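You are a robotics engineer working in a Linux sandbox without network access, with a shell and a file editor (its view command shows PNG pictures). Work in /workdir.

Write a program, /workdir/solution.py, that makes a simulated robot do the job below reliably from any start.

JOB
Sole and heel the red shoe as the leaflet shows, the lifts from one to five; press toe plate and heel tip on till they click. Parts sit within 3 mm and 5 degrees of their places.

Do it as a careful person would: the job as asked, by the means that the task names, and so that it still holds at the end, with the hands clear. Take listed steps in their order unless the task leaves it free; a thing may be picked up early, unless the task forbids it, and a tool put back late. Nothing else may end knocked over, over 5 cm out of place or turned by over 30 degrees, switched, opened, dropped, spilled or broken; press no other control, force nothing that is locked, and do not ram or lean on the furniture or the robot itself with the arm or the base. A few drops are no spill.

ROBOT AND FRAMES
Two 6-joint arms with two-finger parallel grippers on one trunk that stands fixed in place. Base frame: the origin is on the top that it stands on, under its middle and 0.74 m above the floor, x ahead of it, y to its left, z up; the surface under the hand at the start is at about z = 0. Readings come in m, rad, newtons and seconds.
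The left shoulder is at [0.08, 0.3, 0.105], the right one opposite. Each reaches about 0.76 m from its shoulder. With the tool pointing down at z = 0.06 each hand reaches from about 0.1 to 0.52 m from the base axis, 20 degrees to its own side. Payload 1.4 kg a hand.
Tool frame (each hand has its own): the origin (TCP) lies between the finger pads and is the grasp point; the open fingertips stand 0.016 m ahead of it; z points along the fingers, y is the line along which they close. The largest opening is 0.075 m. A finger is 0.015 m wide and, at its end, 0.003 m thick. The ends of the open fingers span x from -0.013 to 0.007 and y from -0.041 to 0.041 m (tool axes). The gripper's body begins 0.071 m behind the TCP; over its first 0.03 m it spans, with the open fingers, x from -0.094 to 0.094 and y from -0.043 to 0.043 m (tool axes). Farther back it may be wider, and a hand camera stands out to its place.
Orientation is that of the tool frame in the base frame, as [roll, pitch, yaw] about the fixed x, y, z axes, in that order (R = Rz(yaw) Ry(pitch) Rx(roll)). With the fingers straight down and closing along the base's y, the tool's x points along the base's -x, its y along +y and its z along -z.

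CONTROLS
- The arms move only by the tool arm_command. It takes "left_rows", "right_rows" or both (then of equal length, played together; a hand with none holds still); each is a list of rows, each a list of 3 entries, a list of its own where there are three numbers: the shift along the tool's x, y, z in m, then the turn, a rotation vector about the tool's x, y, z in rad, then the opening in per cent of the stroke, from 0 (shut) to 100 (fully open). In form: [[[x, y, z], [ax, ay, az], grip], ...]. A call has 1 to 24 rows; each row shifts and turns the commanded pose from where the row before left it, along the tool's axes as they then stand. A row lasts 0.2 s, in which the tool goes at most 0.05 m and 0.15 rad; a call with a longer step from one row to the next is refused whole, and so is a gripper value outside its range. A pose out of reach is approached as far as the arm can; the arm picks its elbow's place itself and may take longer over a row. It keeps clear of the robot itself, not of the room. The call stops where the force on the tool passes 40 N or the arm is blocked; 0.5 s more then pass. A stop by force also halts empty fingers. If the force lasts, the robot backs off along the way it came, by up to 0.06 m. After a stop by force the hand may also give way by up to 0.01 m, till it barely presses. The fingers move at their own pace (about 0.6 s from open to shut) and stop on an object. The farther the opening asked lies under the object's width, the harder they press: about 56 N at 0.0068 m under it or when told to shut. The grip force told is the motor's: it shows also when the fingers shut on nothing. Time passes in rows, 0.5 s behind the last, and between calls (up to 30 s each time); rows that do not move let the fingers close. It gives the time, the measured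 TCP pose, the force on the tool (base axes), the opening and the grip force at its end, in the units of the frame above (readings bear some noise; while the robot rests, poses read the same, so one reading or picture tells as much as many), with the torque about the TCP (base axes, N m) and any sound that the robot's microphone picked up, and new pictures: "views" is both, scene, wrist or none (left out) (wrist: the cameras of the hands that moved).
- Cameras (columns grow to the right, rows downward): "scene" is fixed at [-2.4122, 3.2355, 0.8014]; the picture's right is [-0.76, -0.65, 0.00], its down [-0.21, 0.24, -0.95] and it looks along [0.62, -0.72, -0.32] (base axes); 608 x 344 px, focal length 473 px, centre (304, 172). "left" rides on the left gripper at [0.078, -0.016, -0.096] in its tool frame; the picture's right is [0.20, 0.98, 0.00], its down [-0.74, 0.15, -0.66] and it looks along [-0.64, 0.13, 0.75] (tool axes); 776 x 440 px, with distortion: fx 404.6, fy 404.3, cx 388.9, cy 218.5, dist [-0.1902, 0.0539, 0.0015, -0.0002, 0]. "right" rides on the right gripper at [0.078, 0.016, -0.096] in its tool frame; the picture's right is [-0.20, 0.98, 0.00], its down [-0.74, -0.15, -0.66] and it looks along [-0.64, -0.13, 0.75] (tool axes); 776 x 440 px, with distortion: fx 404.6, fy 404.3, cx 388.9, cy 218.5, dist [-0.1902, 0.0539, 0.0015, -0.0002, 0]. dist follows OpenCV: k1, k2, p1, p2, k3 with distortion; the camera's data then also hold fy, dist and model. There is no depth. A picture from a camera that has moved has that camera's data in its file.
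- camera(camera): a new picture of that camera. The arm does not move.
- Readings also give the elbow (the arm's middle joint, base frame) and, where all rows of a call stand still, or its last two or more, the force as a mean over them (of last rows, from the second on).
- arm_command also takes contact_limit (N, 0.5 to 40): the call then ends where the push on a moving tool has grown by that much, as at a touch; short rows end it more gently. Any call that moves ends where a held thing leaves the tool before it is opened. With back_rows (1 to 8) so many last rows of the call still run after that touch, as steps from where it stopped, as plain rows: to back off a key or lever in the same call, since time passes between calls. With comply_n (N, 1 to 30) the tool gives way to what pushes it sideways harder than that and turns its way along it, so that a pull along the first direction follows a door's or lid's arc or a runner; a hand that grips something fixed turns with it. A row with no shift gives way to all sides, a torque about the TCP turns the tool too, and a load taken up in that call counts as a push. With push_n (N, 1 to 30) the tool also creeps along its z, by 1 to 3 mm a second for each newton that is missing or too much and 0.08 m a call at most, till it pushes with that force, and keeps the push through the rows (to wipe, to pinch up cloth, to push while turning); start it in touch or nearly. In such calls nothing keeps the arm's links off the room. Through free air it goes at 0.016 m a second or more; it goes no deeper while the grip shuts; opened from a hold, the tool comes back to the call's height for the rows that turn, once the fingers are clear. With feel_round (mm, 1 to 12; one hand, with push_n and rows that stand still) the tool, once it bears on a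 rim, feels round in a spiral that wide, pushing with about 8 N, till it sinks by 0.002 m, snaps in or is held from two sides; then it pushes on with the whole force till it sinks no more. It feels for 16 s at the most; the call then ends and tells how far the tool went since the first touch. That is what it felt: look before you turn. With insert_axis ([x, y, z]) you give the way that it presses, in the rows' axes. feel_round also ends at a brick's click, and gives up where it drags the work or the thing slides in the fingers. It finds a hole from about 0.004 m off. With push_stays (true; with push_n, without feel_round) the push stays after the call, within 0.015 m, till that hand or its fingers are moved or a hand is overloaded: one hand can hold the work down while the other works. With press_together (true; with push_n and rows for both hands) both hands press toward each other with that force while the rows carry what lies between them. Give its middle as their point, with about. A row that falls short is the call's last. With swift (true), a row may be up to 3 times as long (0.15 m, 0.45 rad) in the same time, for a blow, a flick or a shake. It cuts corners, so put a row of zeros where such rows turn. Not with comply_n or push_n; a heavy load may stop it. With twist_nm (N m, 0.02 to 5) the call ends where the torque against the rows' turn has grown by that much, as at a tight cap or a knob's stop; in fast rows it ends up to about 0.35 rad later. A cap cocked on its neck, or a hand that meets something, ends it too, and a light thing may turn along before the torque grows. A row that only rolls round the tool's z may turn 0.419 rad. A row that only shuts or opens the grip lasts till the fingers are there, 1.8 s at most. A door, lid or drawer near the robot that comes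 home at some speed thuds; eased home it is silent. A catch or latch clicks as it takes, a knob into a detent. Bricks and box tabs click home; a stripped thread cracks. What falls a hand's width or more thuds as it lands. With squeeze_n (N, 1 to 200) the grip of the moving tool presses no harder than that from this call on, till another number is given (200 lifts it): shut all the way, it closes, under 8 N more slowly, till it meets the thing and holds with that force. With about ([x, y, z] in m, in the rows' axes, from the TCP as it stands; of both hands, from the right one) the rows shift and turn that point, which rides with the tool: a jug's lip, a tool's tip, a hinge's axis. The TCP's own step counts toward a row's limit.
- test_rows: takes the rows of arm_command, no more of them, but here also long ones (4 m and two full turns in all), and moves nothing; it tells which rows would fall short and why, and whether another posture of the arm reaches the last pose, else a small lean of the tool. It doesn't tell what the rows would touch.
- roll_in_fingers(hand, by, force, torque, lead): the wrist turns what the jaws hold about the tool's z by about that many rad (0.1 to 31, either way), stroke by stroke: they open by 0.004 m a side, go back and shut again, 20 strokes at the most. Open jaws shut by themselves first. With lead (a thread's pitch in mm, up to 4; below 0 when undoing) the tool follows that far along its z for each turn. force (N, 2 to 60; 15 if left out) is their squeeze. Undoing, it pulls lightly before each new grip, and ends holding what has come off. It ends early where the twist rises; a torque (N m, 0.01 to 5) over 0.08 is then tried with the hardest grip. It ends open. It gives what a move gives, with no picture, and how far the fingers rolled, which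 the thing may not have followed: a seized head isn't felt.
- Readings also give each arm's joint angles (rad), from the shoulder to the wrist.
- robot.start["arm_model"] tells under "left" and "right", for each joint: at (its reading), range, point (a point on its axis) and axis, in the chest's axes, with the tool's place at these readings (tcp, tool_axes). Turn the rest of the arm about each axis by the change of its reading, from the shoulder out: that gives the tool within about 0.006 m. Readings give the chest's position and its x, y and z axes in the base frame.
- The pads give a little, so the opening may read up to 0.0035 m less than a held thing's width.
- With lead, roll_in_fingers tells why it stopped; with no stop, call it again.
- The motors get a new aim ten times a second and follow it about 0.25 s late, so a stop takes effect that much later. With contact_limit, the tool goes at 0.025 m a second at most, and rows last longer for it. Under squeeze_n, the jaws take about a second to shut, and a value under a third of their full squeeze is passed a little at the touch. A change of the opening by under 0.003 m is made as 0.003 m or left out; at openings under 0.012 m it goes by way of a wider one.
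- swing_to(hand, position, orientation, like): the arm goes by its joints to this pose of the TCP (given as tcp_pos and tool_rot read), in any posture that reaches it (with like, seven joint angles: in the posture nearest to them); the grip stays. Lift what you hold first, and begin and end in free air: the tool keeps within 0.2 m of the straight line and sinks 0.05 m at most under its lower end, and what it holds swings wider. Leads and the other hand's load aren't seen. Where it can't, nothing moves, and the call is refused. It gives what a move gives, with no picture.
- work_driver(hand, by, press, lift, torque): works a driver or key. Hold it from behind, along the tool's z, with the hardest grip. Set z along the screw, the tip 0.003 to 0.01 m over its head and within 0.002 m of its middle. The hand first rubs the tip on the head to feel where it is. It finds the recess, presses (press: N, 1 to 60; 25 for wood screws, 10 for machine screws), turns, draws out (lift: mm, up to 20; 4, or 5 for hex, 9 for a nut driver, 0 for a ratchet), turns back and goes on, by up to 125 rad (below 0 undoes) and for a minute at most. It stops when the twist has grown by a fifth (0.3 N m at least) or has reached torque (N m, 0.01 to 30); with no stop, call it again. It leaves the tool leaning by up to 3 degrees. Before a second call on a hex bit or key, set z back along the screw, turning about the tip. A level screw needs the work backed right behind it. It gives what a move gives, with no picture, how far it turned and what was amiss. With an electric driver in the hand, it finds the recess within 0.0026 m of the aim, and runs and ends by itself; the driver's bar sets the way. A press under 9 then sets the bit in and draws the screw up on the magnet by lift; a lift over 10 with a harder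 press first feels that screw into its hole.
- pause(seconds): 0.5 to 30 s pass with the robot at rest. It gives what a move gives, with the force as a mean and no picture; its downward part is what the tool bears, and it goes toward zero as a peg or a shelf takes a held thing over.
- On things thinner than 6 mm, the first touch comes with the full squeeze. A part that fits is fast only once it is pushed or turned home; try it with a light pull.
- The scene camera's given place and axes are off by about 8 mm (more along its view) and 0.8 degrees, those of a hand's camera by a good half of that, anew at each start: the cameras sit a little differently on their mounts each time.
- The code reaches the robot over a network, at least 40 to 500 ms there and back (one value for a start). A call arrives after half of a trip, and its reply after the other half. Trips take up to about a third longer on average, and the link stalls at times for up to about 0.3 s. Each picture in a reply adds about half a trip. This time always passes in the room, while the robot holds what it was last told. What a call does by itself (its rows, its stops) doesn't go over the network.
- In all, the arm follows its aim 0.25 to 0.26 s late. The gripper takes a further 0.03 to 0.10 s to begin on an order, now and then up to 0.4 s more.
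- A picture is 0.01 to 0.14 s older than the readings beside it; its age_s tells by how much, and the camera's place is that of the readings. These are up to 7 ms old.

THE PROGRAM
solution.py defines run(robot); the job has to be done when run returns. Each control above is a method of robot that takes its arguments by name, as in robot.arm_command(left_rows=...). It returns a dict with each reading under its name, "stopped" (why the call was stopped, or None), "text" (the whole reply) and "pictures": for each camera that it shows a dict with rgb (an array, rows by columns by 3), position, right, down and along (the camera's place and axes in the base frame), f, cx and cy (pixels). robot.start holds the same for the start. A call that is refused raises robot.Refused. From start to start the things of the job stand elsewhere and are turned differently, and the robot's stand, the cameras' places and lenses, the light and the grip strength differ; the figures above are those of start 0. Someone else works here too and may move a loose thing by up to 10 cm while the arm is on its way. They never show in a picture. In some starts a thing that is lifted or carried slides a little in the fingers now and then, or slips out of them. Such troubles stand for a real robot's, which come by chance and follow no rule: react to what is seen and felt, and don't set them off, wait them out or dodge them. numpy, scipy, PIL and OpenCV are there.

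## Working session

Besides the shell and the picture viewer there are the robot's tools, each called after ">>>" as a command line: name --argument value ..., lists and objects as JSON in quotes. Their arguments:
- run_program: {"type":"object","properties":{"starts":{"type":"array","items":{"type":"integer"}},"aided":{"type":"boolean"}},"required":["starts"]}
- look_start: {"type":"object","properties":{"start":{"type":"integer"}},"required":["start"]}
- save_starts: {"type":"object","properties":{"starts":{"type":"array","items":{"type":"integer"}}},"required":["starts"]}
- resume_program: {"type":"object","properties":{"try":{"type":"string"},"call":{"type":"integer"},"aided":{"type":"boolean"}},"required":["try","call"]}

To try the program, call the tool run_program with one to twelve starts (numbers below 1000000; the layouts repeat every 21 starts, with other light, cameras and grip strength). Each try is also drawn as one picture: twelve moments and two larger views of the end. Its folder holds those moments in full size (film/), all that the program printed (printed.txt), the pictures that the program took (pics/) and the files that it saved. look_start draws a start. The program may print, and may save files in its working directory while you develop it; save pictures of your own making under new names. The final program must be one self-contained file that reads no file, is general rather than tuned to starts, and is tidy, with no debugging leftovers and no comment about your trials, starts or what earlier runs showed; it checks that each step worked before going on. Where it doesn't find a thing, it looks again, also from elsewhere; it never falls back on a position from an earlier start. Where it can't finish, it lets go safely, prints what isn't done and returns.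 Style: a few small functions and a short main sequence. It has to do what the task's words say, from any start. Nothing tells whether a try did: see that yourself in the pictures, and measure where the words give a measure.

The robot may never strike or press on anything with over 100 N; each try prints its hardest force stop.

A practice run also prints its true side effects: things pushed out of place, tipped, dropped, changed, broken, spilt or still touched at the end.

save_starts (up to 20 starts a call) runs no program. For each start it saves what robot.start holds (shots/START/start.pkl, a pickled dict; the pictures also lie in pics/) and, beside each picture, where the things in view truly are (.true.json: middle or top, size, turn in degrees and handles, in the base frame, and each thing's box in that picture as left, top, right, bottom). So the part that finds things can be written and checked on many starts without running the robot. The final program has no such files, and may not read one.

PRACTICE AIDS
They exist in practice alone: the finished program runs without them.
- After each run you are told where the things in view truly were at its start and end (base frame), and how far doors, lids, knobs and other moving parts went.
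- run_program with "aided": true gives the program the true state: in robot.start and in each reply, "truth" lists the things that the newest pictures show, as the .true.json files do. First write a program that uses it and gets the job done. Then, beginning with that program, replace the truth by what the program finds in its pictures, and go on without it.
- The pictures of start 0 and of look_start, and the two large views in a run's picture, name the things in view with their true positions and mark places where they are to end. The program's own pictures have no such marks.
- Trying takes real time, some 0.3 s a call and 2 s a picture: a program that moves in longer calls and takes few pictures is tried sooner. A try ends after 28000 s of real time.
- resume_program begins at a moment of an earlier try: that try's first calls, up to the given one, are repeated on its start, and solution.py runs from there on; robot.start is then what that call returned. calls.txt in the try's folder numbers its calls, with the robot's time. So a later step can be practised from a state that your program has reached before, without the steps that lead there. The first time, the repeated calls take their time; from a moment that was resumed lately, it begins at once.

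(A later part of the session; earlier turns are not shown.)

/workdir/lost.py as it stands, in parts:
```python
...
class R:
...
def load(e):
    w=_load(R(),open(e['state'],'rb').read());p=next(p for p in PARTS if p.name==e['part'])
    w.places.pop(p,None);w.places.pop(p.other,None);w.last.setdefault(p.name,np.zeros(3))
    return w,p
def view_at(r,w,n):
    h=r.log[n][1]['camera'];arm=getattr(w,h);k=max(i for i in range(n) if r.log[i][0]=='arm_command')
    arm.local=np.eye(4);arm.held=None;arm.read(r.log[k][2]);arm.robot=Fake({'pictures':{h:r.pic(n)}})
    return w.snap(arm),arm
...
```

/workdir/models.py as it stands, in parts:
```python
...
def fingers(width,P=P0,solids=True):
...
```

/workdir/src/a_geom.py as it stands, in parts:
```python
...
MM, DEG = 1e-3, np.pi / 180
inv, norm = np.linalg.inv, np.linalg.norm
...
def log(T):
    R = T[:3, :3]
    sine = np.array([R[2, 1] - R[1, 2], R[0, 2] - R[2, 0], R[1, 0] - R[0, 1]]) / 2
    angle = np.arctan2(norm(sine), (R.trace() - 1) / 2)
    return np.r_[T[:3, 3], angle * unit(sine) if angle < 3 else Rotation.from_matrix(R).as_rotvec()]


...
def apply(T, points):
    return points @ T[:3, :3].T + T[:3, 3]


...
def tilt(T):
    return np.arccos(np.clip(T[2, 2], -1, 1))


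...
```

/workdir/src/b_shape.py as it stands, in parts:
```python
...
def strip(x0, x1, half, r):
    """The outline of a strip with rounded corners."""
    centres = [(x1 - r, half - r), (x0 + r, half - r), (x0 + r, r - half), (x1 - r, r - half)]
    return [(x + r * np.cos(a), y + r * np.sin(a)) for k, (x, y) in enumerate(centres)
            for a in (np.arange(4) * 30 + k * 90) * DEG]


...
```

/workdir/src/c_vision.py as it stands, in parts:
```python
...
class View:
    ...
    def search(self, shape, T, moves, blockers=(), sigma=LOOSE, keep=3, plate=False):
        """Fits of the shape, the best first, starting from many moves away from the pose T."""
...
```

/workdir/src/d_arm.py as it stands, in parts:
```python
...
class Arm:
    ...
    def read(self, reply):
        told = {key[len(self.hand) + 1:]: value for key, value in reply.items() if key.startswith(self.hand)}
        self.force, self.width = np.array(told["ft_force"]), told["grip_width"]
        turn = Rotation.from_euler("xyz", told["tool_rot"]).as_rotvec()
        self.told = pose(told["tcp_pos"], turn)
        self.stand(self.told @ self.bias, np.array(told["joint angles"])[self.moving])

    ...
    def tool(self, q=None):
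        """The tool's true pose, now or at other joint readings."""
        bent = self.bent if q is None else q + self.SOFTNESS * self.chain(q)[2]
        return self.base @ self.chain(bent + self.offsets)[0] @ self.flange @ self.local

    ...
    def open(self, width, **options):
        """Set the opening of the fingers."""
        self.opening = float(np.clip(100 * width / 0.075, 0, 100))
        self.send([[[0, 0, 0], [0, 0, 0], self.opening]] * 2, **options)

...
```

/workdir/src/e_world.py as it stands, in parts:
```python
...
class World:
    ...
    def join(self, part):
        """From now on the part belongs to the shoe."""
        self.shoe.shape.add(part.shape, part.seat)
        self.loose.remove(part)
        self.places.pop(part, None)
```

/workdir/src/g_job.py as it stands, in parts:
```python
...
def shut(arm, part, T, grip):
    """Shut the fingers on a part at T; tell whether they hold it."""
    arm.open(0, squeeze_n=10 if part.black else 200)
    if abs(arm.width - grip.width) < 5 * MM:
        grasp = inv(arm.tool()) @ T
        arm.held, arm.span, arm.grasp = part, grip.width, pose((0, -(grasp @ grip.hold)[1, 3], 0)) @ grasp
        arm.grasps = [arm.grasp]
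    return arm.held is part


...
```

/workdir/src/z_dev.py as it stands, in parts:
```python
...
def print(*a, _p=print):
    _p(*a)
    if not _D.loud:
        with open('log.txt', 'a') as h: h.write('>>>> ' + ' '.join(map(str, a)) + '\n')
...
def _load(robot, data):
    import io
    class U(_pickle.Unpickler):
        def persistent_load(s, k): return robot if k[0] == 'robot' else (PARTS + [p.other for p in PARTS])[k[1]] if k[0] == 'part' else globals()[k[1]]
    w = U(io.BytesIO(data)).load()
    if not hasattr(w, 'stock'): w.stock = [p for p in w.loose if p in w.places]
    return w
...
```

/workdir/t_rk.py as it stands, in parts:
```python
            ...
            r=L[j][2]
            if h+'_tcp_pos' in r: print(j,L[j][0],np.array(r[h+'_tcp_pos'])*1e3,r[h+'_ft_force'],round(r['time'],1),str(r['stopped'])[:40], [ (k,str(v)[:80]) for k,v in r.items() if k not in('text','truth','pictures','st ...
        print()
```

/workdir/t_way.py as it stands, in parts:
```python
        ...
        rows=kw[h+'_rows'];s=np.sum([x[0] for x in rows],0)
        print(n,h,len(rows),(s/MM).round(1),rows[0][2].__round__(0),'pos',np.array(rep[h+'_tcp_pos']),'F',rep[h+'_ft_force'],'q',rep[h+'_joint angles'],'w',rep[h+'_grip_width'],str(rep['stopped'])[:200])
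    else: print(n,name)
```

```bash
cd /workdir && for s in 63 70; do echo == $s; sed -n '/insert toe plate/,/thread -> /p' runs/038_start$s/log.txt | sed 's/look l .*loc/loc/' | cut -c1-190 | head -62; done
```

```text
== 63
[223 245s] insert toe plate
[225 250s]   loc [ 0.7 -1.3 -0.7] F [-4.4  4.3 -4.8]  seat [ 1.8 -3.7 23.2 -0.  -0.5 -0.4] T[ 2.2 -5.4 23.2] yaw -1 tilt 1
[227 251s]   loc [ 0.2 -0.5  0.1] F [-0.8  0.2 -2.5]  seat [-1.  -0.1  7.6 -0.1  0.5 -0.2] T[-0.8 -1.4  7.2] yaw 0 tilt 0
[227 251s] thread toe plate
[229 252s]   loc [ 0.1 -0.3  0.2] F [ 1.8 -1.2 -0.3]  seat [-0.9 -0.2  4.9 -0.1  0.5 -0.2] T[-0.8 -1.4  5.2] yaw 0 tilt 0
[231 253s]   loc [ 0.  -0.5 -0.1] F [-2.8  3.  -3.8]  seat [ 0.3  0.8  7.2  0.2  0.1 -0. ] T[ 0.2 -0.4  7.2] yaw 0 tilt 0
[233 255s]   loc [-0.  -0.6 -0.2] F [-4.   3.5 -3. ]  seat [0.6 1.  7.3 0.2 0.  0.1] T[ 0.2 -0.4  7.2] yaw 0 tilt 0
[235 256s]   loc [-0.1 -0.4 -0. ] F [ 2.7 -2.6  2.2]  seat [-0.4  0.1  4.9 -0.   0.3 -0.1] T[ 0.2 -0.4  5.2] yaw 0 tilt 0
[237 258s]   loc [-0.1 -0.5  0.1] F [ 3.6 -4.4  4.7]  seat [-0.3  0.5  1.5  0.  -0.4 -0. ] T[ 0.2 -0.4  1.2] yaw 0 tilt 1
[243 267s]   held 0.71/1.0 moved [-0.1  0.  -0.  -0.4  0.1 -0.3] w 0.0223
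[243 267s]   loc [ 0.1 -0.4 -0.1] F [-3.1  2.2 -3.3]  seat [-0.8 -0.6  6.  -1.   0.4 -0.3] T[-0.8 -1.4  6.2] yaw 0 tilt 2
[245 268s]   loc [-0.3  0.1  0.4] F [ 3.9 -3.5  3.4]  seat [-0.4 -0.9  3.8 -0.5  0.4 -0. ] T[-0.8 -1.4  4.2] yaw 0 tilt 1
[247 270s]   loc [-0.1 -0.   0.5] F [ 4.3 -4.2  2. ]  seat [ 0.  -0.8  4.3 -0.1 -0.1  0.1] T[ 0.2 -1.4  4.2] yaw 0 tilt 1
[249 271s]   loc [-0.4 -0.1 -0.2] F [-3.9  5.8 -3.7]  seat [ 0.9  0.   7.9  0.2 -0.3  0.2] T[ 1.2 -0.4  8.2] yaw 0 tilt 0
[251 272s]   loc [-0.2 -0.1 -0.1] F [-0.6  0.2 -0.4]  seat [ 0.2 -0.1  6.6 -0.1 -0.1 -0.2] T[ 0.2 -1.4  7.2] yaw 0 tilt 1
[253 274s]   loc [-0.1 -0.4 -0.5] F [ 1.6 -3.5 11.5]  seat [-0.4 -0.5  3.6  0.5 -0.2 -0.2] T[-0.8 -1.4  4.2] yaw 0 tilt 0
[255 275s]   loc [-0.  -0.5 -0.5] F [-3.8  4.  -3.4]  seat [-0.2  0.2  7.5  0.   0.2 -0.1] T[ 0.2 -0.4  8.2] yaw 0 tilt 0
[257 277s]   loc [ 0.1 -0.2  0. ] F [-0.8  0.8  0.9]  seat [-1.   0.8  6.9 -0.   0.2 -0. ] T[-0.8 -0.4  7.2] yaw 0 tilt 0
[259 278s]   loc [-0.1 -0.4  0.1] F [ 3.  -3.3  1. ]  seat [-0.7  1.1  4.3 -0.   0.2 -0. ] T[-0.8  0.6  4.2] yaw 0 tilt 1
[261 279s]   loc [ 0.1 -0.2  0.3] F [-2.2  2.7 -4.2]  seat [-0.   1.6  5.6  0.1  0.1  0. ] T[0.2 0.6 6.2] yaw 0 tilt 0
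[263 281s]   loc [-0.1 -0.1  0.4] F [ 2.7 -1.7  0.8]  seat [0.  1.5 5.7 0.1 0.  0. ] T[0.2 0.6 6.2] yaw 0 tilt 0
[265 282s]   loc [ 0.1 -0.3  0.3] F [-1.  -0.1 -2.6]  seat [ 0.9  0.6  6.2 -0.1 -0.3  0.1] T[ 1.2 -0.4  6.2] yaw 0 tilt 0
[267 283s]   loc [-0.  -0.3  0. ] F [ 0.1 -1.7 -1.1]  seat [ 0.9  0.6  6.1 -0.1 -0.3  0.1] T[ 1.2 -0.4  6.2] yaw 0 tilt 0
[269 284s]   loc [-0.2 -0.3 -0.3] F [-4.   3.3 -2.6]  seat [ 0.3  0.2  7.8 -0.2 -0.1  0. ] T[ 0.2 -0.4  8.2] yaw 0 tilt 0
[271 286s]   loc [-0.6  0.2  0.6] F [ 2.8 -4.9  4.3]  seat [-0.1  0.3  1.4  0.  -0.1  0. ] T[ 0.2 -0.4  1.2] yaw 0 tilt 0
[277 296s]   held 0.65/1.0 moved [-0.1 -0.1 -0.1 -0.2  0.  -0.4] w 0.0223
[277 296s]   loc [-0.3 -0.1 -0.2] F [-3.4  4.8 -3.9]  seat [ 0.3 -0.4  5.9 -0.3  0.1 -0.7] T[ 0.2 -1.4  6.2] yaw 0 tilt 2
[279 297s]   loc [-0.2 -0.1  0.1] F [-1.9  2.2 -2.5]  seat [ 0.6 -1.   5.6 -0.5 -0.1  0.2] T[ 0.2 -1.4  6.2] yaw 0 tilt 2
[281 298s]   loc [-0.3  0.  -0. ] F [-2.9  3.2 -3.4]  seat [ 0.3 -1.4  4.4 -0.5 -0.   0.2] T[ 0.2 -2.4  5.2] yaw 0 tilt 1
[283 300s]   loc [-0.2  0.2  0.3] F [ 2.5 -2.   0.5]  seat [ 0.3 -1.4  4.6 -0.3  0.1  0.1] T[ 0.2 -2.4  5.2] yaw 0 tilt 1
[285 301s]   loc [-0.2  0.1  0.4] F [-0.6  0.1 -2.2]  seat [ 0.1 -1.1  5.1 -0.1  0.1  0.2] T[ 0.2 -1.4  5.2] yaw 0 tilt 1
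[287 303s]   loc [-0.5 -0.2 -0.3] F [ 2.1 -3.6  7.4]  seat [-0.6 -1.4  3.6  0.3 -0.1 -0.2] T[-0.8 -2.4  4.2] yaw 0 tilt 1
[289 304s]   loc [ 0. -0.  0.] F [-3.8  4.4 -4.9]  seat [ 0.  -0.8 10.4  0.4 -0.3 -0.1] T[ 0.2 -1.4 11.2] yaw 0 tilt 0
[291 306s]   loc [ 0.  -0.4 -0.3] F [-2.2  2.1 -2. ]  seat [ 0.6 -0.   7.1 -0.1  0.1 -0.2] T[ 0.2 -1.4  7.2] yaw 0 tilt 1
[293 308s]   loc [-0.3 -0.2 -0.2] F [ 2.2 -3.5  6.6]  seat [-0.1  0.6  1.3 -0.2  0.4 -0.1] T[ 0.2 -0.4  1.2] yaw 0 tilt 1
[299 317s]   loc [-0.1 -0.2  0. ] F [-1.2  2.2 -1.7]  seat [ 0.8 -0.1  5.1 -0.6  0.4  0.2] T[ 1.2 -1.4  5.2] yaw 0 tilt 2
[301 318s]   loc [ 0.1 -0.2  0. ] F [-0.6 -0.5 -1.4]  seat [-0.3  0.6  2.4 -0.4  0.3  0.2] T[ 0.2 -0.4  2.2] yaw 0 tilt 1
[303 320s]   loc [ 0.3 -0.4  0. ] F [ 3.9 -4.2  3. ]  seat [-1.3 -0.6  5.8 -0.1 -0.1  0.1] T[-0.8 -1.4  6.2] yaw 0 tilt 1
[305 321s]   loc [ 0.3 -0.4  0. ] F [-2.2  2.1 -1.6]  seat [-0.9 -0.3  6.5 -0.1 -0.2  0.1] T[-0.8 -1.4  7.2] yaw 0 tilt 1
[307 322s]   loc [ 0.1 -0.4 -0.3] F [ 1.9 -4.5  6.1]  seat [-1.2 -0.5  3.6  0.  -0.3  0. ] T[-0.8 -1.4  4.2] yaw 0 tilt 1
[309 324s]   loc [-0.3  0.2  0.1] F [-3.   6.4 -3.8]  seat [-0.2  0.1 10.3  0.1 -0.1  0.1] T[ 0.2 -0.4 11.2] yaw 0 tilt 1
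[311 325s]   loc [-0.2 -0.1 -0.2] F [-0.4  0.8  1.4]  seat [ 0.4  0.7  7.1 -0.1  0.   0.1] T[ 0.2 -0.4  7.2] yaw 0 tilt 1
[313 326s]   loc [ 0.1 -0.4 -0.1] F [0.3 0.4 2.1]  seat [ 0.5  0.9  6.6 -0.1  0.   0. ] T[0.2 0.6 7.2] yaw 0 tilt 1
[315 328s]   loc [ 0.2 -0.4  0.2] F [ 1.1 -2.   1.2]  seat [-0.1  0.9  5.  -0.2  0.2  0.1] T[0.2 0.6 5.2] yaw 0 tilt 1
[317 329s]   loc [ 0.2 -0.4  0.2] F [ 1.8 -4.1  2.4]  seat [ 0.3  1.4  4.3 -0.   0.  -0.1] T[0.2 0.6 4.2] yaw 0 tilt 1
[319 330s]   loc [ 0.4 -0.2  0.2] F [-3.   3.  -3.5]  seat [ 0.9  2.   5.7  0.2 -0.2 -0.1] T[1.2 1.6 6.2] yaw 0 tilt 1
[321 332s]   loc [ 0.  -0.4  0.1] F [ 3.2 -4.6  2.1]  seat [ 0.   2.9  5.9  0.2 -0.2  0. ] T[0.2 1.6 6.2] yaw 0 tilt 1
[323 333s]   loc [-0.1  0.2  0.6] F [ 3.6 -4.4  2.1]  seat [-0.6  2.1  5.9  0.2 -0.1  0. ] T[-0.8  1.6  6.2] yaw 0 tilt 1
[325 334s]   loc [-0.5  0.5 -0. ] F [ 3.2 -3.4  7.2]  seat [-2.1  0.6  3.5  0.1  0.2  0. ] T[-1.8 -0.4  4.2] yaw 0 tilt 1
[327 336s]   loc [-0.1  0.3  0.6] F [ 2.7 -3.2  2.1]  seat [-0.3  0.4  9.6 -0.3  0.2 -0.1] T[-0.8 -0.4 10.2] yaw 0 tilt 1
[329 337s]   loc [-0.5  0.1  0.5] F [ 3.6 -5.7  2.7]  seat [ 0.2 -2.1  4.6 -0.2  0.2 -0.5] T[ 0.2 -2.4  5.2] yaw 0 tilt 1
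[331 338s]   loc [ 0.2 -0.2  0.1] F [-2.2  1.9 -2.6]  seat [ 0.8 -1.8  7.2 -0.  -0.2 -0.3] T[ 1.2 -2.4  7.2] yaw 0 tilt 1
[333 340s]   loc [ 0.2 -0.3  0.1] F [ 1.6 -2.   1. ]  seat [ 0.1 -1.   7.1  0.2 -0.  -0. ] T[ 0.2 -1.4  7.2] yaw 0 tilt 1
[335 342s]   loc [-0.2 -0.1 -0.5] F [-1.7  1.8  4.9]  seat [-0.5 -1.8  3.4  0.6 -0.3  0.1] T[-0.8 -2.4  4.2] yaw 0 tilt 0
[337 343s]   loc [ 0.  -0.2 -0.2] F [-3.4  5.8 -3.9]  seat [-0.3 -0.2  8.5  0.2 -0.1  0.2] T[ 0.2 -1.4  8.2] yaw 0 tilt 1
[337 343s]    thread -> False
[368 388s] insert toe plate
[369 390s]    !! stopped in row 4 (left hand): the held thing left the tool; the commanded p []
>>>> The toe plate slipped from the fingers.
[369 390s] recover
[371 392s] advance toe plate
[371 392s] seek toe plate
== 70
[186 214s] insert toe plate
[188 220s]   loc [ 0.  -0.4  0. ] F [-4.2  3.6 -4.2]  seat [ 6.1  0.4 25.   1.2 -1.4 -0.4] T[ 6.2 -0.4 24.2] yaw -1 tilt 2
[190 221s]   loc [ 0.  -0.3  0. ] F [ 2.9 -5.3  3.9]  seat [-1.  -0.6  8.3 -0.3  0.5 -0.2] T[-0.8 -1.4  7.2] yaw 0 tilt 1
[190 221s] thread toe plate
[192 223s]   loc [-0.  -0.3  0.1] F [ 2.4 -4.5  1.8]  seat [-0.7  0.3  6.1 -0.2  0.1 -0.1] T[-0.8 -0.4  6.2] yaw 0 tilt 0
[194 224s]   loc [ 0.1 -0.2  0.1] F [ 1.7 -3.3  1.1]  seat [-0.4  0.5  6.3 -0.1  0.  -0.2] T[ 0.2 -0.4  6.2] yaw 0 tilt 0
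[196 226s]   loc [-0.   0.2  0.2] F [-1.6  2.3 -2.9]  seat [ 0.5  0.3  7.4 -0.  -0.1 -0.2] T[0.2 0.6 7.2] yaw 0 tilt 0
[198 227s]   loc [-0.1  0.   0.1] F [ 2.6 -2.9  2.1]  seat [-0.  -0.1  5.9  0.1 -0.2 -0. ] T[ 0.2 -0.4  5.2] yaw 0 tilt 0
[200 229s]   loc [-0.1 -0.2  0.1] F [ 2.6 -3.2  7.2]  seat [-0.3 -0.3  1.5  0.3 -0.4 -0. ] T[ 0.2 -0.4  1.2] yaw 0 tilt 1
[206 238s]   held 0.77/1.0 moved [-0.1  0.1 -0.  -0.3 -0.  -0.4] w 0.0224
[206 238s]   loc [-0.1  0.1  0.1] F [-2.7  4.6 -3.4]  seat [ 0.4  0.8  5.7 -0.4  0.5 -0.4] T[0.2 0.6 5.2] yaw 0 tilt 1
[208 240s]   loc [-0.  -0.   0.1] F [ 3.9 -5.6  2.3]  seat [-0.2  0.   3.9 -0.5  0.4 -0.2] T[ 0.2 -0.4  4.2] yaw 0 tilt 1
[210 241s]   loc [-0.1 -0.1  0.1] F [ 2.7 -3.   1.3]  seat [-0.  -0.9  4.8  0.3  0.4  0.1] T[ 0.2 -0.4  4.2] yaw 0 tilt 1
[212 243s]   loc [ 0.  -0.4 -0. ] F [ 1.6 -4.1  1.9]  seat [-0.4  0.3  5.8  0.2 -0.   0.5] T[ 0.2 -0.4  5.2] yaw 1 tilt 0
[214 244s]   loc [ 0.  -0.4 -0. ] F [ 3.3 -5.1  4.7]  seat [-0.2  0.8  1.5  0.3  0.1  0.1] T[0.2 0.6 1.2] yaw 0 tilt 1
[220 254s]   loc [-0.1 -0.3 -0. ] F [-2.3  4.2 -3.2]  seat [ 0.2  1.1  5.7  0.   0.1 -0.1] T[0.2 0.6 5.2] yaw 0 tilt 1
[222 255s]   loc [-0.1 -0.3 -0. ] F [-3.   3.3 -2.4]  seat [ 0.3  1.1  5.7  0.1  0.1 -0.1] T[0.2 0.6 5.2] yaw 0 tilt 1
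[224 257s]   loc [-0.1 -0.3 -0.1] F [ 2.4 -3.6  7.9]  seat [-0.   0.3  1.2  0.  -0.1  0. ] T[ 0.2 -0.4  1.2] yaw 0 tilt 0
[230 267s]   loc [-0.  -0.1 -0.1] F [-2.8  3.6 -3.6]  seat [-0.5 -0.2  7.3 -0.5  0.2 -0.4] T[-0.8 -0.4  7.2] yaw 0 tilt 1
[232 268s]   loc [-0.2  0.1 -0. ] F [0.1 0.1 1.3]  seat [-0.2 -0.7  6.7 -0.5  0.2 -0.1] T[ 0.2 -0.4  7.2] yaw 0 tilt 1
[234 270s]   loc [-0.2  0.  -0.1] F [ 3.1 -2.6  8.7]  seat [ 0.1 -0.9  1.   0.5  0.1  0.2] T[ 0.2 -0.4  1.2] yaw 0 tilt 1
[240 280s]   loc [ 0.  -0.2 -0.1] F [-4.1  4.  -4. ]  seat [ 0.9  0.3  6.1 -0.4  0.4  0.2] T[ 1.2 -0.4  6.2] yaw 0 tilt 1
[242 282s]   loc [ 0.  -0.3  0.1] F [ 3.6 -4.8  1.8]  seat [ 0.3 -1.1  4.4 -0.8  0.4  0.2] T[ 0.2 -1.4  4.2] yaw 0 tilt 1
[244 283s]   loc [-0.1 -0.1  0. ] F [ 3.3 -3.   1.4]  seat [ 1.1 -1.1  5.3 -0.3 -0.1 -0.2] T[ 1.2 -1.4  5.2] yaw 0 tilt 1
[246 284s]   loc [-0.  -0.1  0.1] F [ 3.2 -5.5  3.4]  seat [ 0.5 -0.3  4.2 -0.   0.  -0.2] T[ 0.2 -0.4  4.2] yaw 0 tilt 1
[248 286s]   loc [-0.1 -0.1 -0. ] F [-0.9  1.3 -2.7]  seat [ 1.4  0.3  5.5  0.2 -0.2 -0.1] T[1.2 0.6 5.2] yaw 0 tilt 0
[250 287s]   loc [-0.1 -0.2 -0. ] F [ 2.6 -3.   2. ]  seat [ 0.9 -0.1  5.5  0.2 -0.1  0. ] T[ 1.2 -0.4  5.2] yaw 0 tilt 0
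[252 289s]   loc [ 0.  -0.1  0.1] F [ 3.4 -4.2  3.5]  seat [-0.  -0.4  1.7  0.1 -0.   0.1] T[ 0.2 -0.4  1.2] yaw 0 tilt 1
[258 298s]   loc [-0.  -0.2 -0.1] F [-2.9  4.4 -3.4]  seat [ 1.1  0.8  6.5 -0.1  0.2 -0. ] T[1.2 0.6 6.2] yaw 0 tilt 1
[260 300s]   loc [-0.  -0.2 -0. ] F [ 0.6 -2.5  1.3]  seat [-0.2  1.1  5.3 -0.3  0.4  0.1] T[0.2 0.6 5.2] yaw 0 tilt 1
[262 301s]   loc [-0.1  0.1  0.1] F [ 2.6 -3.7  3.1]  seat [-1.8 -0.9  4.7 -0.3  0.5 -0.1] T[-1.8 -0.4  5.2] yaw 0 tilt 1
[264 303s]   loc [-0.  -0.1  0.1] F [ 2.3 -3.9  3.1]  seat [-0.6 -0.2  6.  -0.1 -0.3 -0.1] T[-0.8 -0.4  6.2] yaw 0 tilt 1
[266 304s]   held 0.69/1.0 moved [-0.  -0.2  0.   0.3 -0.1  0.2] w 0.0224
[266 304s]   loc [ 0.  -0.1  0.1] F [ 3.5 -4.   4.2]  seat [-0.5 -0.2  1.5  0.4 -0.4  0.3] T[ 0.2 -0.4  1.2] yaw 0 tilt 0
[272 314s]   held 0.75/1.0 moved [ 0.   0.2 -0.  -0.4  0.1 -0.3] w 0.0224
[272 314s]   loc [ 0.1 -0.2 -0. ] F [-3.9  3.4 -3.4]  seat [ 0.   1.1  5.1 -0.5  0.1 -0.1] T[0.2 0.6 5.2] yaw 0 tilt 1
[274 316s]   loc [ 0.1 -0.1  0. ] F [-1.8  4.  -2.8]  seat [-0.3  1.5  5.3 -0.2  0.3 -0.1] T[0.2 1.6 5.2] yaw 0 tilt 1
[276 318s]   loc [-0.   0.1  0.1] F [ 1.7 -3.3  6.5]  seat [ 0.1 -0.3  1.2 -0.6  0.5 -0.2] T[ 0.2 -0.4  1.2] yaw 0 tilt 1
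[282 327s]   loc [-0.  0.  0.] F [-2.8  3.7 -2.8]  seat [ 0.5  0.8  6.2 -0.2  0.3  0. ] T[0.2 0.6 6.2] yaw 0 tilt 1
[284 328s]   loc [-0.   0.   0.1] F [ 3.7 -4.9  2.7]  seat [-1.  -1.5  3.7 -0.1  0.1  0.1] T[-0.8 -1.4  4.2] yaw 0 tilt 1
[286 330s]   loc [0.  0.1 0. ] F [-2.1  3.4 -1.8]  seat [ 0.6 -1.3  6.1  0.2 -0.1 -0. ] T[ 0.2 -0.4  6.2] yaw 0 tilt 1
[288 331s]   loc [0.  0.  0.1] F [ 1.6 -2.2  1.2]  seat [ 0.3 -1.6  5.6  0.1 -0.1 -0. ] T[ 0.2 -1.4  6.2] yaw 0 tilt 1
[290 333s]   loc [-0.1  0.  -0. ] F [ 2.2 -3.4  7.6]  seat [-0.2 -1.8  3.1  0.3 -0.2 -0. ] T[ 0.2 -1.4  4.2] yaw 0 tilt 0
[292 334s]   loc [ 0.  -0.1 -0. ] F [-3.7  4.1 -4.3]  seat [ 0.5  0.8  8.7 -0.   0.1  0.3] T[0.2 0.6 9.2] yaw 0 tilt 1
[292 334s]    thread -> False
[322 383s] insert toe plate
[324 390s]   loc [ 0.1 -0.8 -0.2] F [-3.7  3.9 -3.6]  seat [-3.7 -2.  22.8 -0.1 -0.5  0.2] T[-2.8 -3.4 23.2] yaw 0 tilt 1
[326 391s]   loc [-0.1  0.2  0.1] F [0.3 0.6 1.4]  seat [ 0.8 -0.2 10.9 -0.   0.1 -0.1] T[ 1.2  0.6 11.2] yaw 0 tilt 0
[326 391s] thread toe plate
[328 392s]   loc [-0.1 -0.1  0.1] F [ 2.5 -3.9  1.8]  seat [ 0.6 -0.2  5.4 -0.1  0.3 -0.1] T[0.2 0.6 5.2] yaw 0 tilt 0
[330 394s]   loc [-0.1 -0.   0.1] F [-0.8  0.5 -1.9]  seat [ 0.6 -0.1  5.5 -0.1  0.3 -0.1] T[1.2 0.6 5.2] yaw 0 tilt 0
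[332 395s]   loc [-0.  -0.2  0.1] F [ 2.9 -5.7  3.7]  seat [ 0.9  1.1  6.   0.  -0.   0.2] T[1.2 0.6 6.2] yaw 0 tilt 1
[334 397s]   loc [ 0.  -0.2  0.2] F [ 2.5 -4.1  2.3]  seat [-0.8  0.   6.5  0.2 -0.3 -0. ] T[-0.8 -0.4  6.2] yaw 0 tilt 1
[336 398s]   loc [-0.  -0.1  0.1] F [-1.4  3.5 -3.3]  seat [ 0.   0.4  7.6  0.2 -0.2 -0. ] T[0.2 0.6 8.2] yaw 0 tilt 1
[338 399s]   loc [-0.1  0.2  0.2] F [ 0.3 -0.6  0.8]  seat [-0.4 -0.8  6.   0.1  0.  -0.2] T[-0.8 -0.4  6.2] yaw 0 tilt 1
[340 401s]   loc [-0.1 -0.1  0.1] F [-2.1  3.4 -2.8]  seat [ 0.7  0.2  6.2  0.1 -0.1  0.1] T[1.2 0.6 6.2] yaw 0 tilt 1
[342 402s]   loc [-0.2 -0.2  0.1] F [ 2.2 -3.3  6.9]  seat [ 0.1 -0.   1.1  0.1 -0.1  0.1] T[0.2 0.6 1.2] yaw 0 tilt 1
[343 405s]    !! None ['heard: snap']
[344 407s]    thread -> True
```

```bash
cd /workdir && cat > t_clk.py <<'E'
exec(open("lost.py").read().split("def events")[0])
for d in sorted(glob.glob('runs/038_*')+glob.glob('runs/030_*')+glob.glob('runs/022_*')):
    L=pickle.load(open(d+'/log.pkl','rb'));T=open(d+'/log.txt').read()
    for m in re.finditer(r'\[(\d+) \d+s\] insert (toe plate|heel tip)',T):
        n=int(m.group(1));e=re.search(r'\[(\d+) \d+s\] (   thread -> \w+|recover)',T[m.end():])
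        try: w=_load(R(),open(f'{d}/state_{n}_insert.pkl','rb').read())
        except Exception as x: print(d,n,x);continue
        a=w.left;tips=np.array([(x,s*a.width/2/MM,16) for x in (7,-3.8) for s in (1,-1)])*MM
        z=apply(inv(a.grasp),tips)[:,2]/MM
        P=[(L[i][1]['push_n'],'snap' in str(L[i][2].get('heard','')),round(L[i][2]['left_ft_force'][2])) for i in range(n,int(e.group(1))+1) if L[i][1].get('push_n',0)>2]
        print(d[5:],m.group(2),'from z',round(a.tool()[2,3]*1e3),'tips',z.round(1),'lean',round(180-tilt(a.grasp)/DEG),e.group(2).strip(),' '.join(f"{p}{'*'*s}({f})" for p,s,f in P[:6]))
E
OMP_NUM_THREADS=1 python t_clk.py
```

```text
022_start1 toe plate from z 38 tips [1.1 1.3 5.1 5.2] lean 21 recover 
022_start1 toe plate from z 38 tips [0.8 0.8 4.7 4.8] lean 21 thread -> True 14(15) 22*(22)
022_start1 heel tip from z 36 tips [1.5 1.6 4.3 4.3] lean 15 thread -> True 14*(16)
022_start25 toe plate from z 38 tips [1.2 0.9 5.1 4.8] lean 21 thread -> False 14(16) 22(22) 30(31) 14(15) 22(22) 30(32)
022_start25 toe plate from z 39 tips [1.3 1.2 5.2 5. ] lean 21 recover 
022_start26 toe plate from z 60 tips [1.4 1.5 4.8 4.8] lean 18 thread -> True 14(15) 22*(23)
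022_start26 heel tip from z 39 tips [1.7 1.6 4.5 4.4] lean 15 thread -> True 14(15) 22*(20)
022_start31 toe plate from z 57 tips [2.7 2.8 7.8 7.8] lean 28 thread -> True 14(15) 22*(22)
022_start31 heel tip from z 39 tips [1.7 1.8 4.5 4.6] lean 15 thread -> False 14(13) 22(23) 30(27)
022_start31 heel tip from z 38 tips [1.8 1.7 4.6 4.5] lean 15 thread -> True 14*(14)
022_start7 toe plate from z 37 tips [1.3 1.4 5.2 5.2] lean 21 thread -> True 14(16) 22*(22)
022_start7 heel tip from z 38 tips [1.6 1.6 4.4 4.3] lean 15 thread -> True 14*(14)
030_start39 toe plate from z 37 tips [1.  1.2 4.9 5.1] lean 21 thread -> True 14(16) 22*(19)
030_start39 heel tip from z 36 tips [1.3 1.3 4.1 4.1] lean 15 thread -> True 14*(9)
030_start40 toe plate from z 37 tips [1.3 1.3 4.7 4.6] lean 18 thread -> True 14*(10)
030_start40 heel tip from z 38 tips [1.4 1.4 4.2 4.2] lean 15 thread -> True 14*(11)
030_start53 toe plate from z 56 tips [-0.3 -0.2  4.1  4.2] lean 24 thread -> False 14(12) 22(22) 30(30) 14(16) 22(22) 30(32)
030_start53 toe plate from z 38 tips [1.3 1.3 5.7 5.8] lean 24 thread -> True 14(10) 22*(24)
030_start53 heel tip from z 39 tips [1.7 1.6 4.9 4.9] lean 17 thread -> True 14(14) 22*(22)
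030_start58 toe plate from z 53 tips [-0.4 -0.4  3.4  3.5] lean 21 thread -> False 14(18) 22(22) 30(31) 14(17) 22(22) 30(30)
030_start58 toe plate from z 67 tips [1.1 1.2 6.2 6.3] lean 28 thread -> True 14(16) 22*(23)
030_start58 heel tip from z 35 tips [14.9 10.9 18.6 14.7] lean 21 recover 
030_start58 heel tip from z 34 tips [1.4 1.3 4.2 4.1] lean 15 thread -> True 14*(16)
038_start63 toe plate from z 57 tips [0.6 0.5 4.5 4.4] lean 21 thread -> False 14(15) 22(23) 30(31) 14(12) 22(22) 30(30)
038_start63 toe plate from z 38 tips [1.2 1.4 5.2 5.3] lean 21 recover 
038_start63 toe plate from z 36 tips [1.4 1.5 5.3 5.4] lean 21 thread -> True 14(15) 22*(22)
038_start63 heel tip from z 36 tips [1.5 1.6 7.3 7.4] lean 32 thread -> True 14*(15)
038_start64 toe plate from z 38 tips [1.3 1.4 5.2 5.3] lean 21 thread -> True 14*(16)
038_start64 heel tip from z 36 tips [1.7 1.7 4.5 4.5] lean 15 thread -> True 14*(17)
038_start65 toe plate from z 37 tips [1.3 1.4 5.2 5.3] lean 21 thread -> True 14*(13)
038_start65 heel tip from z 38 tips [1.4 1.5 4.7 4.8] lean 18 thread -> True 14*(15)
038_start66 toe plate from z 52 tips [1.4 1.4 7.2 7.1] lean 32 thread -> True 14(15) 22*(21)
038_start66 heel tip from z 37 tips [1.5 1.5 4.2 4.2] lean 15 thread -> True 14*(16)
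038_start67 toe plate from z 37 tips [1.2 1.3 5.1 5.2] lean 21 thread -> True 14*(14)
038_start67 heel tip from z 38 tips [1.5 1.4 4.2 4.1] lean 15 thread -> True 14*(18)
038_start68 toe plate from z 38 tips [1.7 1.6 5.1 5.1] lean 18 thread -> True 14*(17)
038_start68 heel tip from z 37 tips [16.9 17.6 20.5 21.2] lean 20 recover 
038_start68 heel tip from z 39 tips [1.7 1.7 6.1 6.1] lean 24 thread -> True 14*(20)
038_start69 toe plate from z 37 tips [1.2 1.1 5.1 5. ] lean 21 thread -> True 14(17) 22*(22)
038_start69 heel tip from z 35 tips [3.5 1.7 6.3 4.5] lean 15 thread -> True 14(18) 22(23) 30(33)
038_start70 toe plate from z 55 tips [0.3 0.3 3.1 3.1] lean 15 thread -> False 14(15) 22(23) 30(33) 14(14) 22(20) 30(30)
038_start70 toe plate from z 39 tips [1.4 1.5 5.3 5.5] lean 21 thread -> True 14*(12)
038_start70 heel tip from z 37 tips [1.8 1.7 5.1 5. ] lean 18 thread -> True 14*(14)
```

```bash
cd /workdir && cat > t_slip.py <<'E'
exec(open("lost.py").read().split("def events")[0])
from collections import Counter
C=Counter()
for d in sorted(glob.glob('runs/038_*')+glob.glob('runs/030_*')+glob.glob('runs/022_*')+glob.glob('runs/020_*')):
    L=pickle.load(open(d+'/log.pkl','rb'));T=open(d+'/log.txt').read()
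    C.update(m.strip() for m in re.findall(r'\] pick \w+ ([a-z 0-9]+)',T))
    for m in re.finditer(r'>>>> The (.*) slipped from the fingers.\n\[(\d+) ',T):
        n=int(m.group(2));pk=list(re.finditer(r'\[(\d+) \d+s\] pick (\w+)',T[:m.start()]))[-1];h=pk.group(2)
        k=max(i for i in range(int(pk.group(1)),n+1) if L[i][1].get('squeeze_n'))
        last=[l for l in T[pk.start():m.start()].split('\n') if 'held' in l and 'moved' in l]
        print(d[5:],m.group(1),h,'calls since shut',n-k,'w',[L[i][2].get(h+'_grip_width') for i in range(k,n+1) if L[i][0]=='arm_command'],'Fz',L[k][2][h+'_ft_force'][2],'at',np.round(L[n][2][h+'_tcp_pos'],2),str(L[n][2]['stopped'])[:18],[x[x.index('moved'):x.index(' w')] for x in last])
print(C)
E
OMP_NUM_THREADS=1 python t_slip.py
```

```text
020_start2 cork filler left calls since shut 3 w [0.0486, 0.0486, 0.0] Fz -0.4 at [0.27 0.39 0.16] stopped in row 4 ( []
020_start7 toe plate left calls since shut 75 w [0.0218, 0.0218, 0.0218, 0.0218, 0.0218, 0.0221, 0.0221, 0.0221, 0.0221, 0.0224, 0.0224, 0.0224, 0.0224, 0.0224, 0.0224, 0.0224, 0.0224, 0.0224, 0.0224, 0.0224, 0.0224, 0.0224, 0.0224, 0.0224, 0.0224, 0.0224, 0.0224, 0.0224, 0.0224, 0.0224, 0.0224, 0.0224, 0.0224, 0.0224, 0.0224, 0.0224, 0.0224, 0.0224, 0.0224, 0.0224, 0.0224, 0.0224, 0.0] Fz 17.8 at [0.13 0.1  0.09] stopped in row 16  ['moved [ 0.2  1.2  0.  -0.1  0.8  1.8]', 'moved [-0.1  0.7  0.3 -0.7 -3.6  0.2]', 'moved [ 0.3 -0.2  1.  -1.7 -4.1 -0.2]', 'moved [-0.   0.1  0.1 -0.3  0.  -0.2]', 'moved [-0.1  0.1  0.  -0.3  0.1 -0. ]', 'moved [ 0.1 -0.2  0.3 -1.4 -0.   0.5]', 'moved [ 0.1 -0.1  0.1  0.6  0.   0. ]', 'moved [-0.1  0.2 -0.  -0.8 -0.  -0. ]', 'moved [ 0.1 -0.1  0.1  0.8  0.1  0. ]', 'moved [-0.2  0.2 -0.1 -0.9 -0.  -0.1]', 'moved [ 0.   0.   0.  -1.3  0.5  0.3]', 'moved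 [ 0.1 -0.   0.1  0.3  0.  -0. ]', 'moved [-0.1  0.1 -0.  -0.5  0.  -0. ]', 'moved [ 0.   0.   0.1 -1.1  0.4  0.3]', 'moved [ 0.  -0.   0.1  0.3  0.  -0.1]', 'moved [-0.   0.1  0.  -0.3  0.1 -0.3]', 'moved [ 0.1 -0.3  0.2 -1.1  1.1  0.4]', 'moved [ 0.  -0.1  0.1  0.5  0.1 -0.1]', 'moved [-0.  -0.4  0.2  1.6 -0.1 -0.4]']
022_start1 toe plate left calls since shut 3 w [0.0222, 0.0222, 0.0] Fz 4.3 at [0.22 0.13 0.19] stopped in row 6 ( []
022_start25 toe plate left calls since shut 4 w [0.0222, 0.0222, 0.0] Fz 0.0 at [0.21 0.1  0.12] stopped in row 24  []
022_start25 toe plate left calls since shut 4 w [0.0224, 0.0224, 0.0224, 0.0] Fz 4.5 at [0.3  0.03 0.22] stopped in row 5 ( ['moved [-0.1 -0.   0.1  0.  -0.1  0.4]']
030_start57 toe plate left calls since shut 11 w [0.0526, 0.0526, 0.0] Fz -0.3 at [0.31 0.26 0.19] stopped in row 6 ( ['moved [ 0.4  0.1 -0.2  0.1  0.1  0.9]']
030_start58 heel tip left calls since shut 3 w [0.0595, 0.0475, 0.0] Fz 16.9 at [0.34 0.19 0.2 ] None ['moved [ -0.1  -4.7 -11.3  -4.8  -5.1  -6.4]']
038_start63 toe plate left calls since shut 3 w [0.0223, 0.0223, 0.0] Fz 9.5 at [0.17 0.1  0.09] stopped in row 4 ( []
038_start68 heel tip left calls since shut 1 w [0.0593, 0.0405] Fz 18.9 at [0.19 0.08 0.04] None []
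038_start68 heel tip left calls since shut 3 w [0.0593, 0.0465, 0.0] Fz 16.7 at [0.35 0.19 0.22] None ['moved [ -2.   -1.4 -15.4   4.3   0.7   0. ]']
038_start69 toe plate left calls since shut 4 w [0.0223, 0.0223, 0.0] Fz 0.5 at [0.21 0.1  0.06] stopped in row 16  ['moved [-0.2  0.   0.1 -0.1  0.  -0.4]']
038_start69 toe plate left calls since shut 1 w [0.0223, 0.0] Fz 10.5 at [0.2  0.11 0.04] stopped in row 3 ( []
Counter({'toe plate': 54, 'heel tip': 49, 'lift 3': 40, 'lift 4': 40, 'lift 2': 39, 'lift 1': 38, 'lift 5': 36, 'cork filler': 34, 'shank': 29, 'sole': 22})
```

```bash
cd /workdir && cat > t_slip2.py <<'E'
import re,glob,numpy as np
for d in sorted(glob.glob('runs/038_*')+glob.glob('runs/030_*')+glob.glob('runs/022_*')+glob.glob('runs/020_*')):
    L=open(d+'/log.txt').read().split('\n');part=None;ph=None;out=[];looks=0
    for l in L:
        m=re.match(r'\[(\d+) \d+s\] (\w+) ?(.*)',l)
        if m:
            if m.group(2)=='pick': part=m.group(3).split(' ',1)[1].strip()
            if m.group(2) in('pick','insert','set_down','thread','lower','turn_over'): ph=m.group(2);looks=0
        if '  look' in l: looks+=1
        m=re.search(r'held .* moved \[(.*)\]',l)
        if m:
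            v=np.array(m.group(1).split(),float)
            if (abs(v[:3]).max()>1.2 or abs(v[3:]).max()>2.5) and (ph=='pick' or ph in('insert','set_down') and looks==0): out.append(f'{part}@{ph} {v}')
        if 'slipped' in l: out.append('SLIP '+part)
    print(d[5:],*out,sep='\n     ')
E
python t_slip2.py
```

```text
020_start1
     sole@insert [1.  0.  0.2 0.6 3.  0.2]
020_start13
     shank@insert [ 0.2  0.2  1.3  0.  -1.   0. ]
020_start2
     SLIP cork filler
020_start6
     shank@pick [ 0.5  0.4  1.4 -0.2 -1.1  0. ]
     heel tip@pick [ 0.5  2.4 -1.4  1.4 -0.9 -1.3]
     heel tip@insert [-1.  -1.2 -1.   8.5 -0.7 -1.1]
020_start7
     SLIP toe plate
020_start8
022_start1
     SLIP toe plate
022_start25
     SLIP toe plate
     toe plate@pick [0.1 0.4 0.8 1.7 4.7 1. ]
     SLIP toe plate
022_start26
022_start30
     shank@pick [ 6.7 -1.1 -2.8 -5.3 -5.8 -2. ]
022_start31
     heel tip@pick [ 0.3  1.8 -2.5  0.7 -3.9 -2.9]
022_start7
030_start39
030_start40
     heel tip@pick [0.7 4.1 0.2 1.9 0.1 0.5]
030_start53
030_start57
     SLIP toe plate
030_start58
     heel tip@pick [ -0.1  -4.7 -11.3  -4.8  -5.1  -6.4]
     SLIP heel tip
030_start59
038_start63
     SLIP toe plate
     lift 3@pick [-0.1  1.2  3.1  0.3  0.2 -0. ]
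     heel tip@pick [ 0.6  2.  -2.4  2.1 -1.6 -2.1]
038_start64
038_start65
     lift 3@pick [-0.1  0.9  2.4 -0.   0.1  0.3]
038_start66
038_start67
     lift 3@pick [ 0.2  0.8  1.5  0.3 -0.1  0.2]
038_start68
     heel tip@set_down [ 0.1  2.3 -1.9  1.8  0.2  0.2]
     SLIP heel tip
     heel tip@pick [ -2.   -1.4 -15.4   4.3   0.7   0. ]
     SLIP heel tip
038_start69
     SLIP toe plate
     SLIP toe plate
     heel tip@pick [ 0.8  2.6 -2.2  2.3 -0.6 -0.6]
     heel tip@set_down [ 0.4 -3.3  1.2 -2.1 -0.3 -0.1]
     heel tip@pick [-0.1  1.  -0.9  0.5 -2.1 -2.7]
038_start70
```

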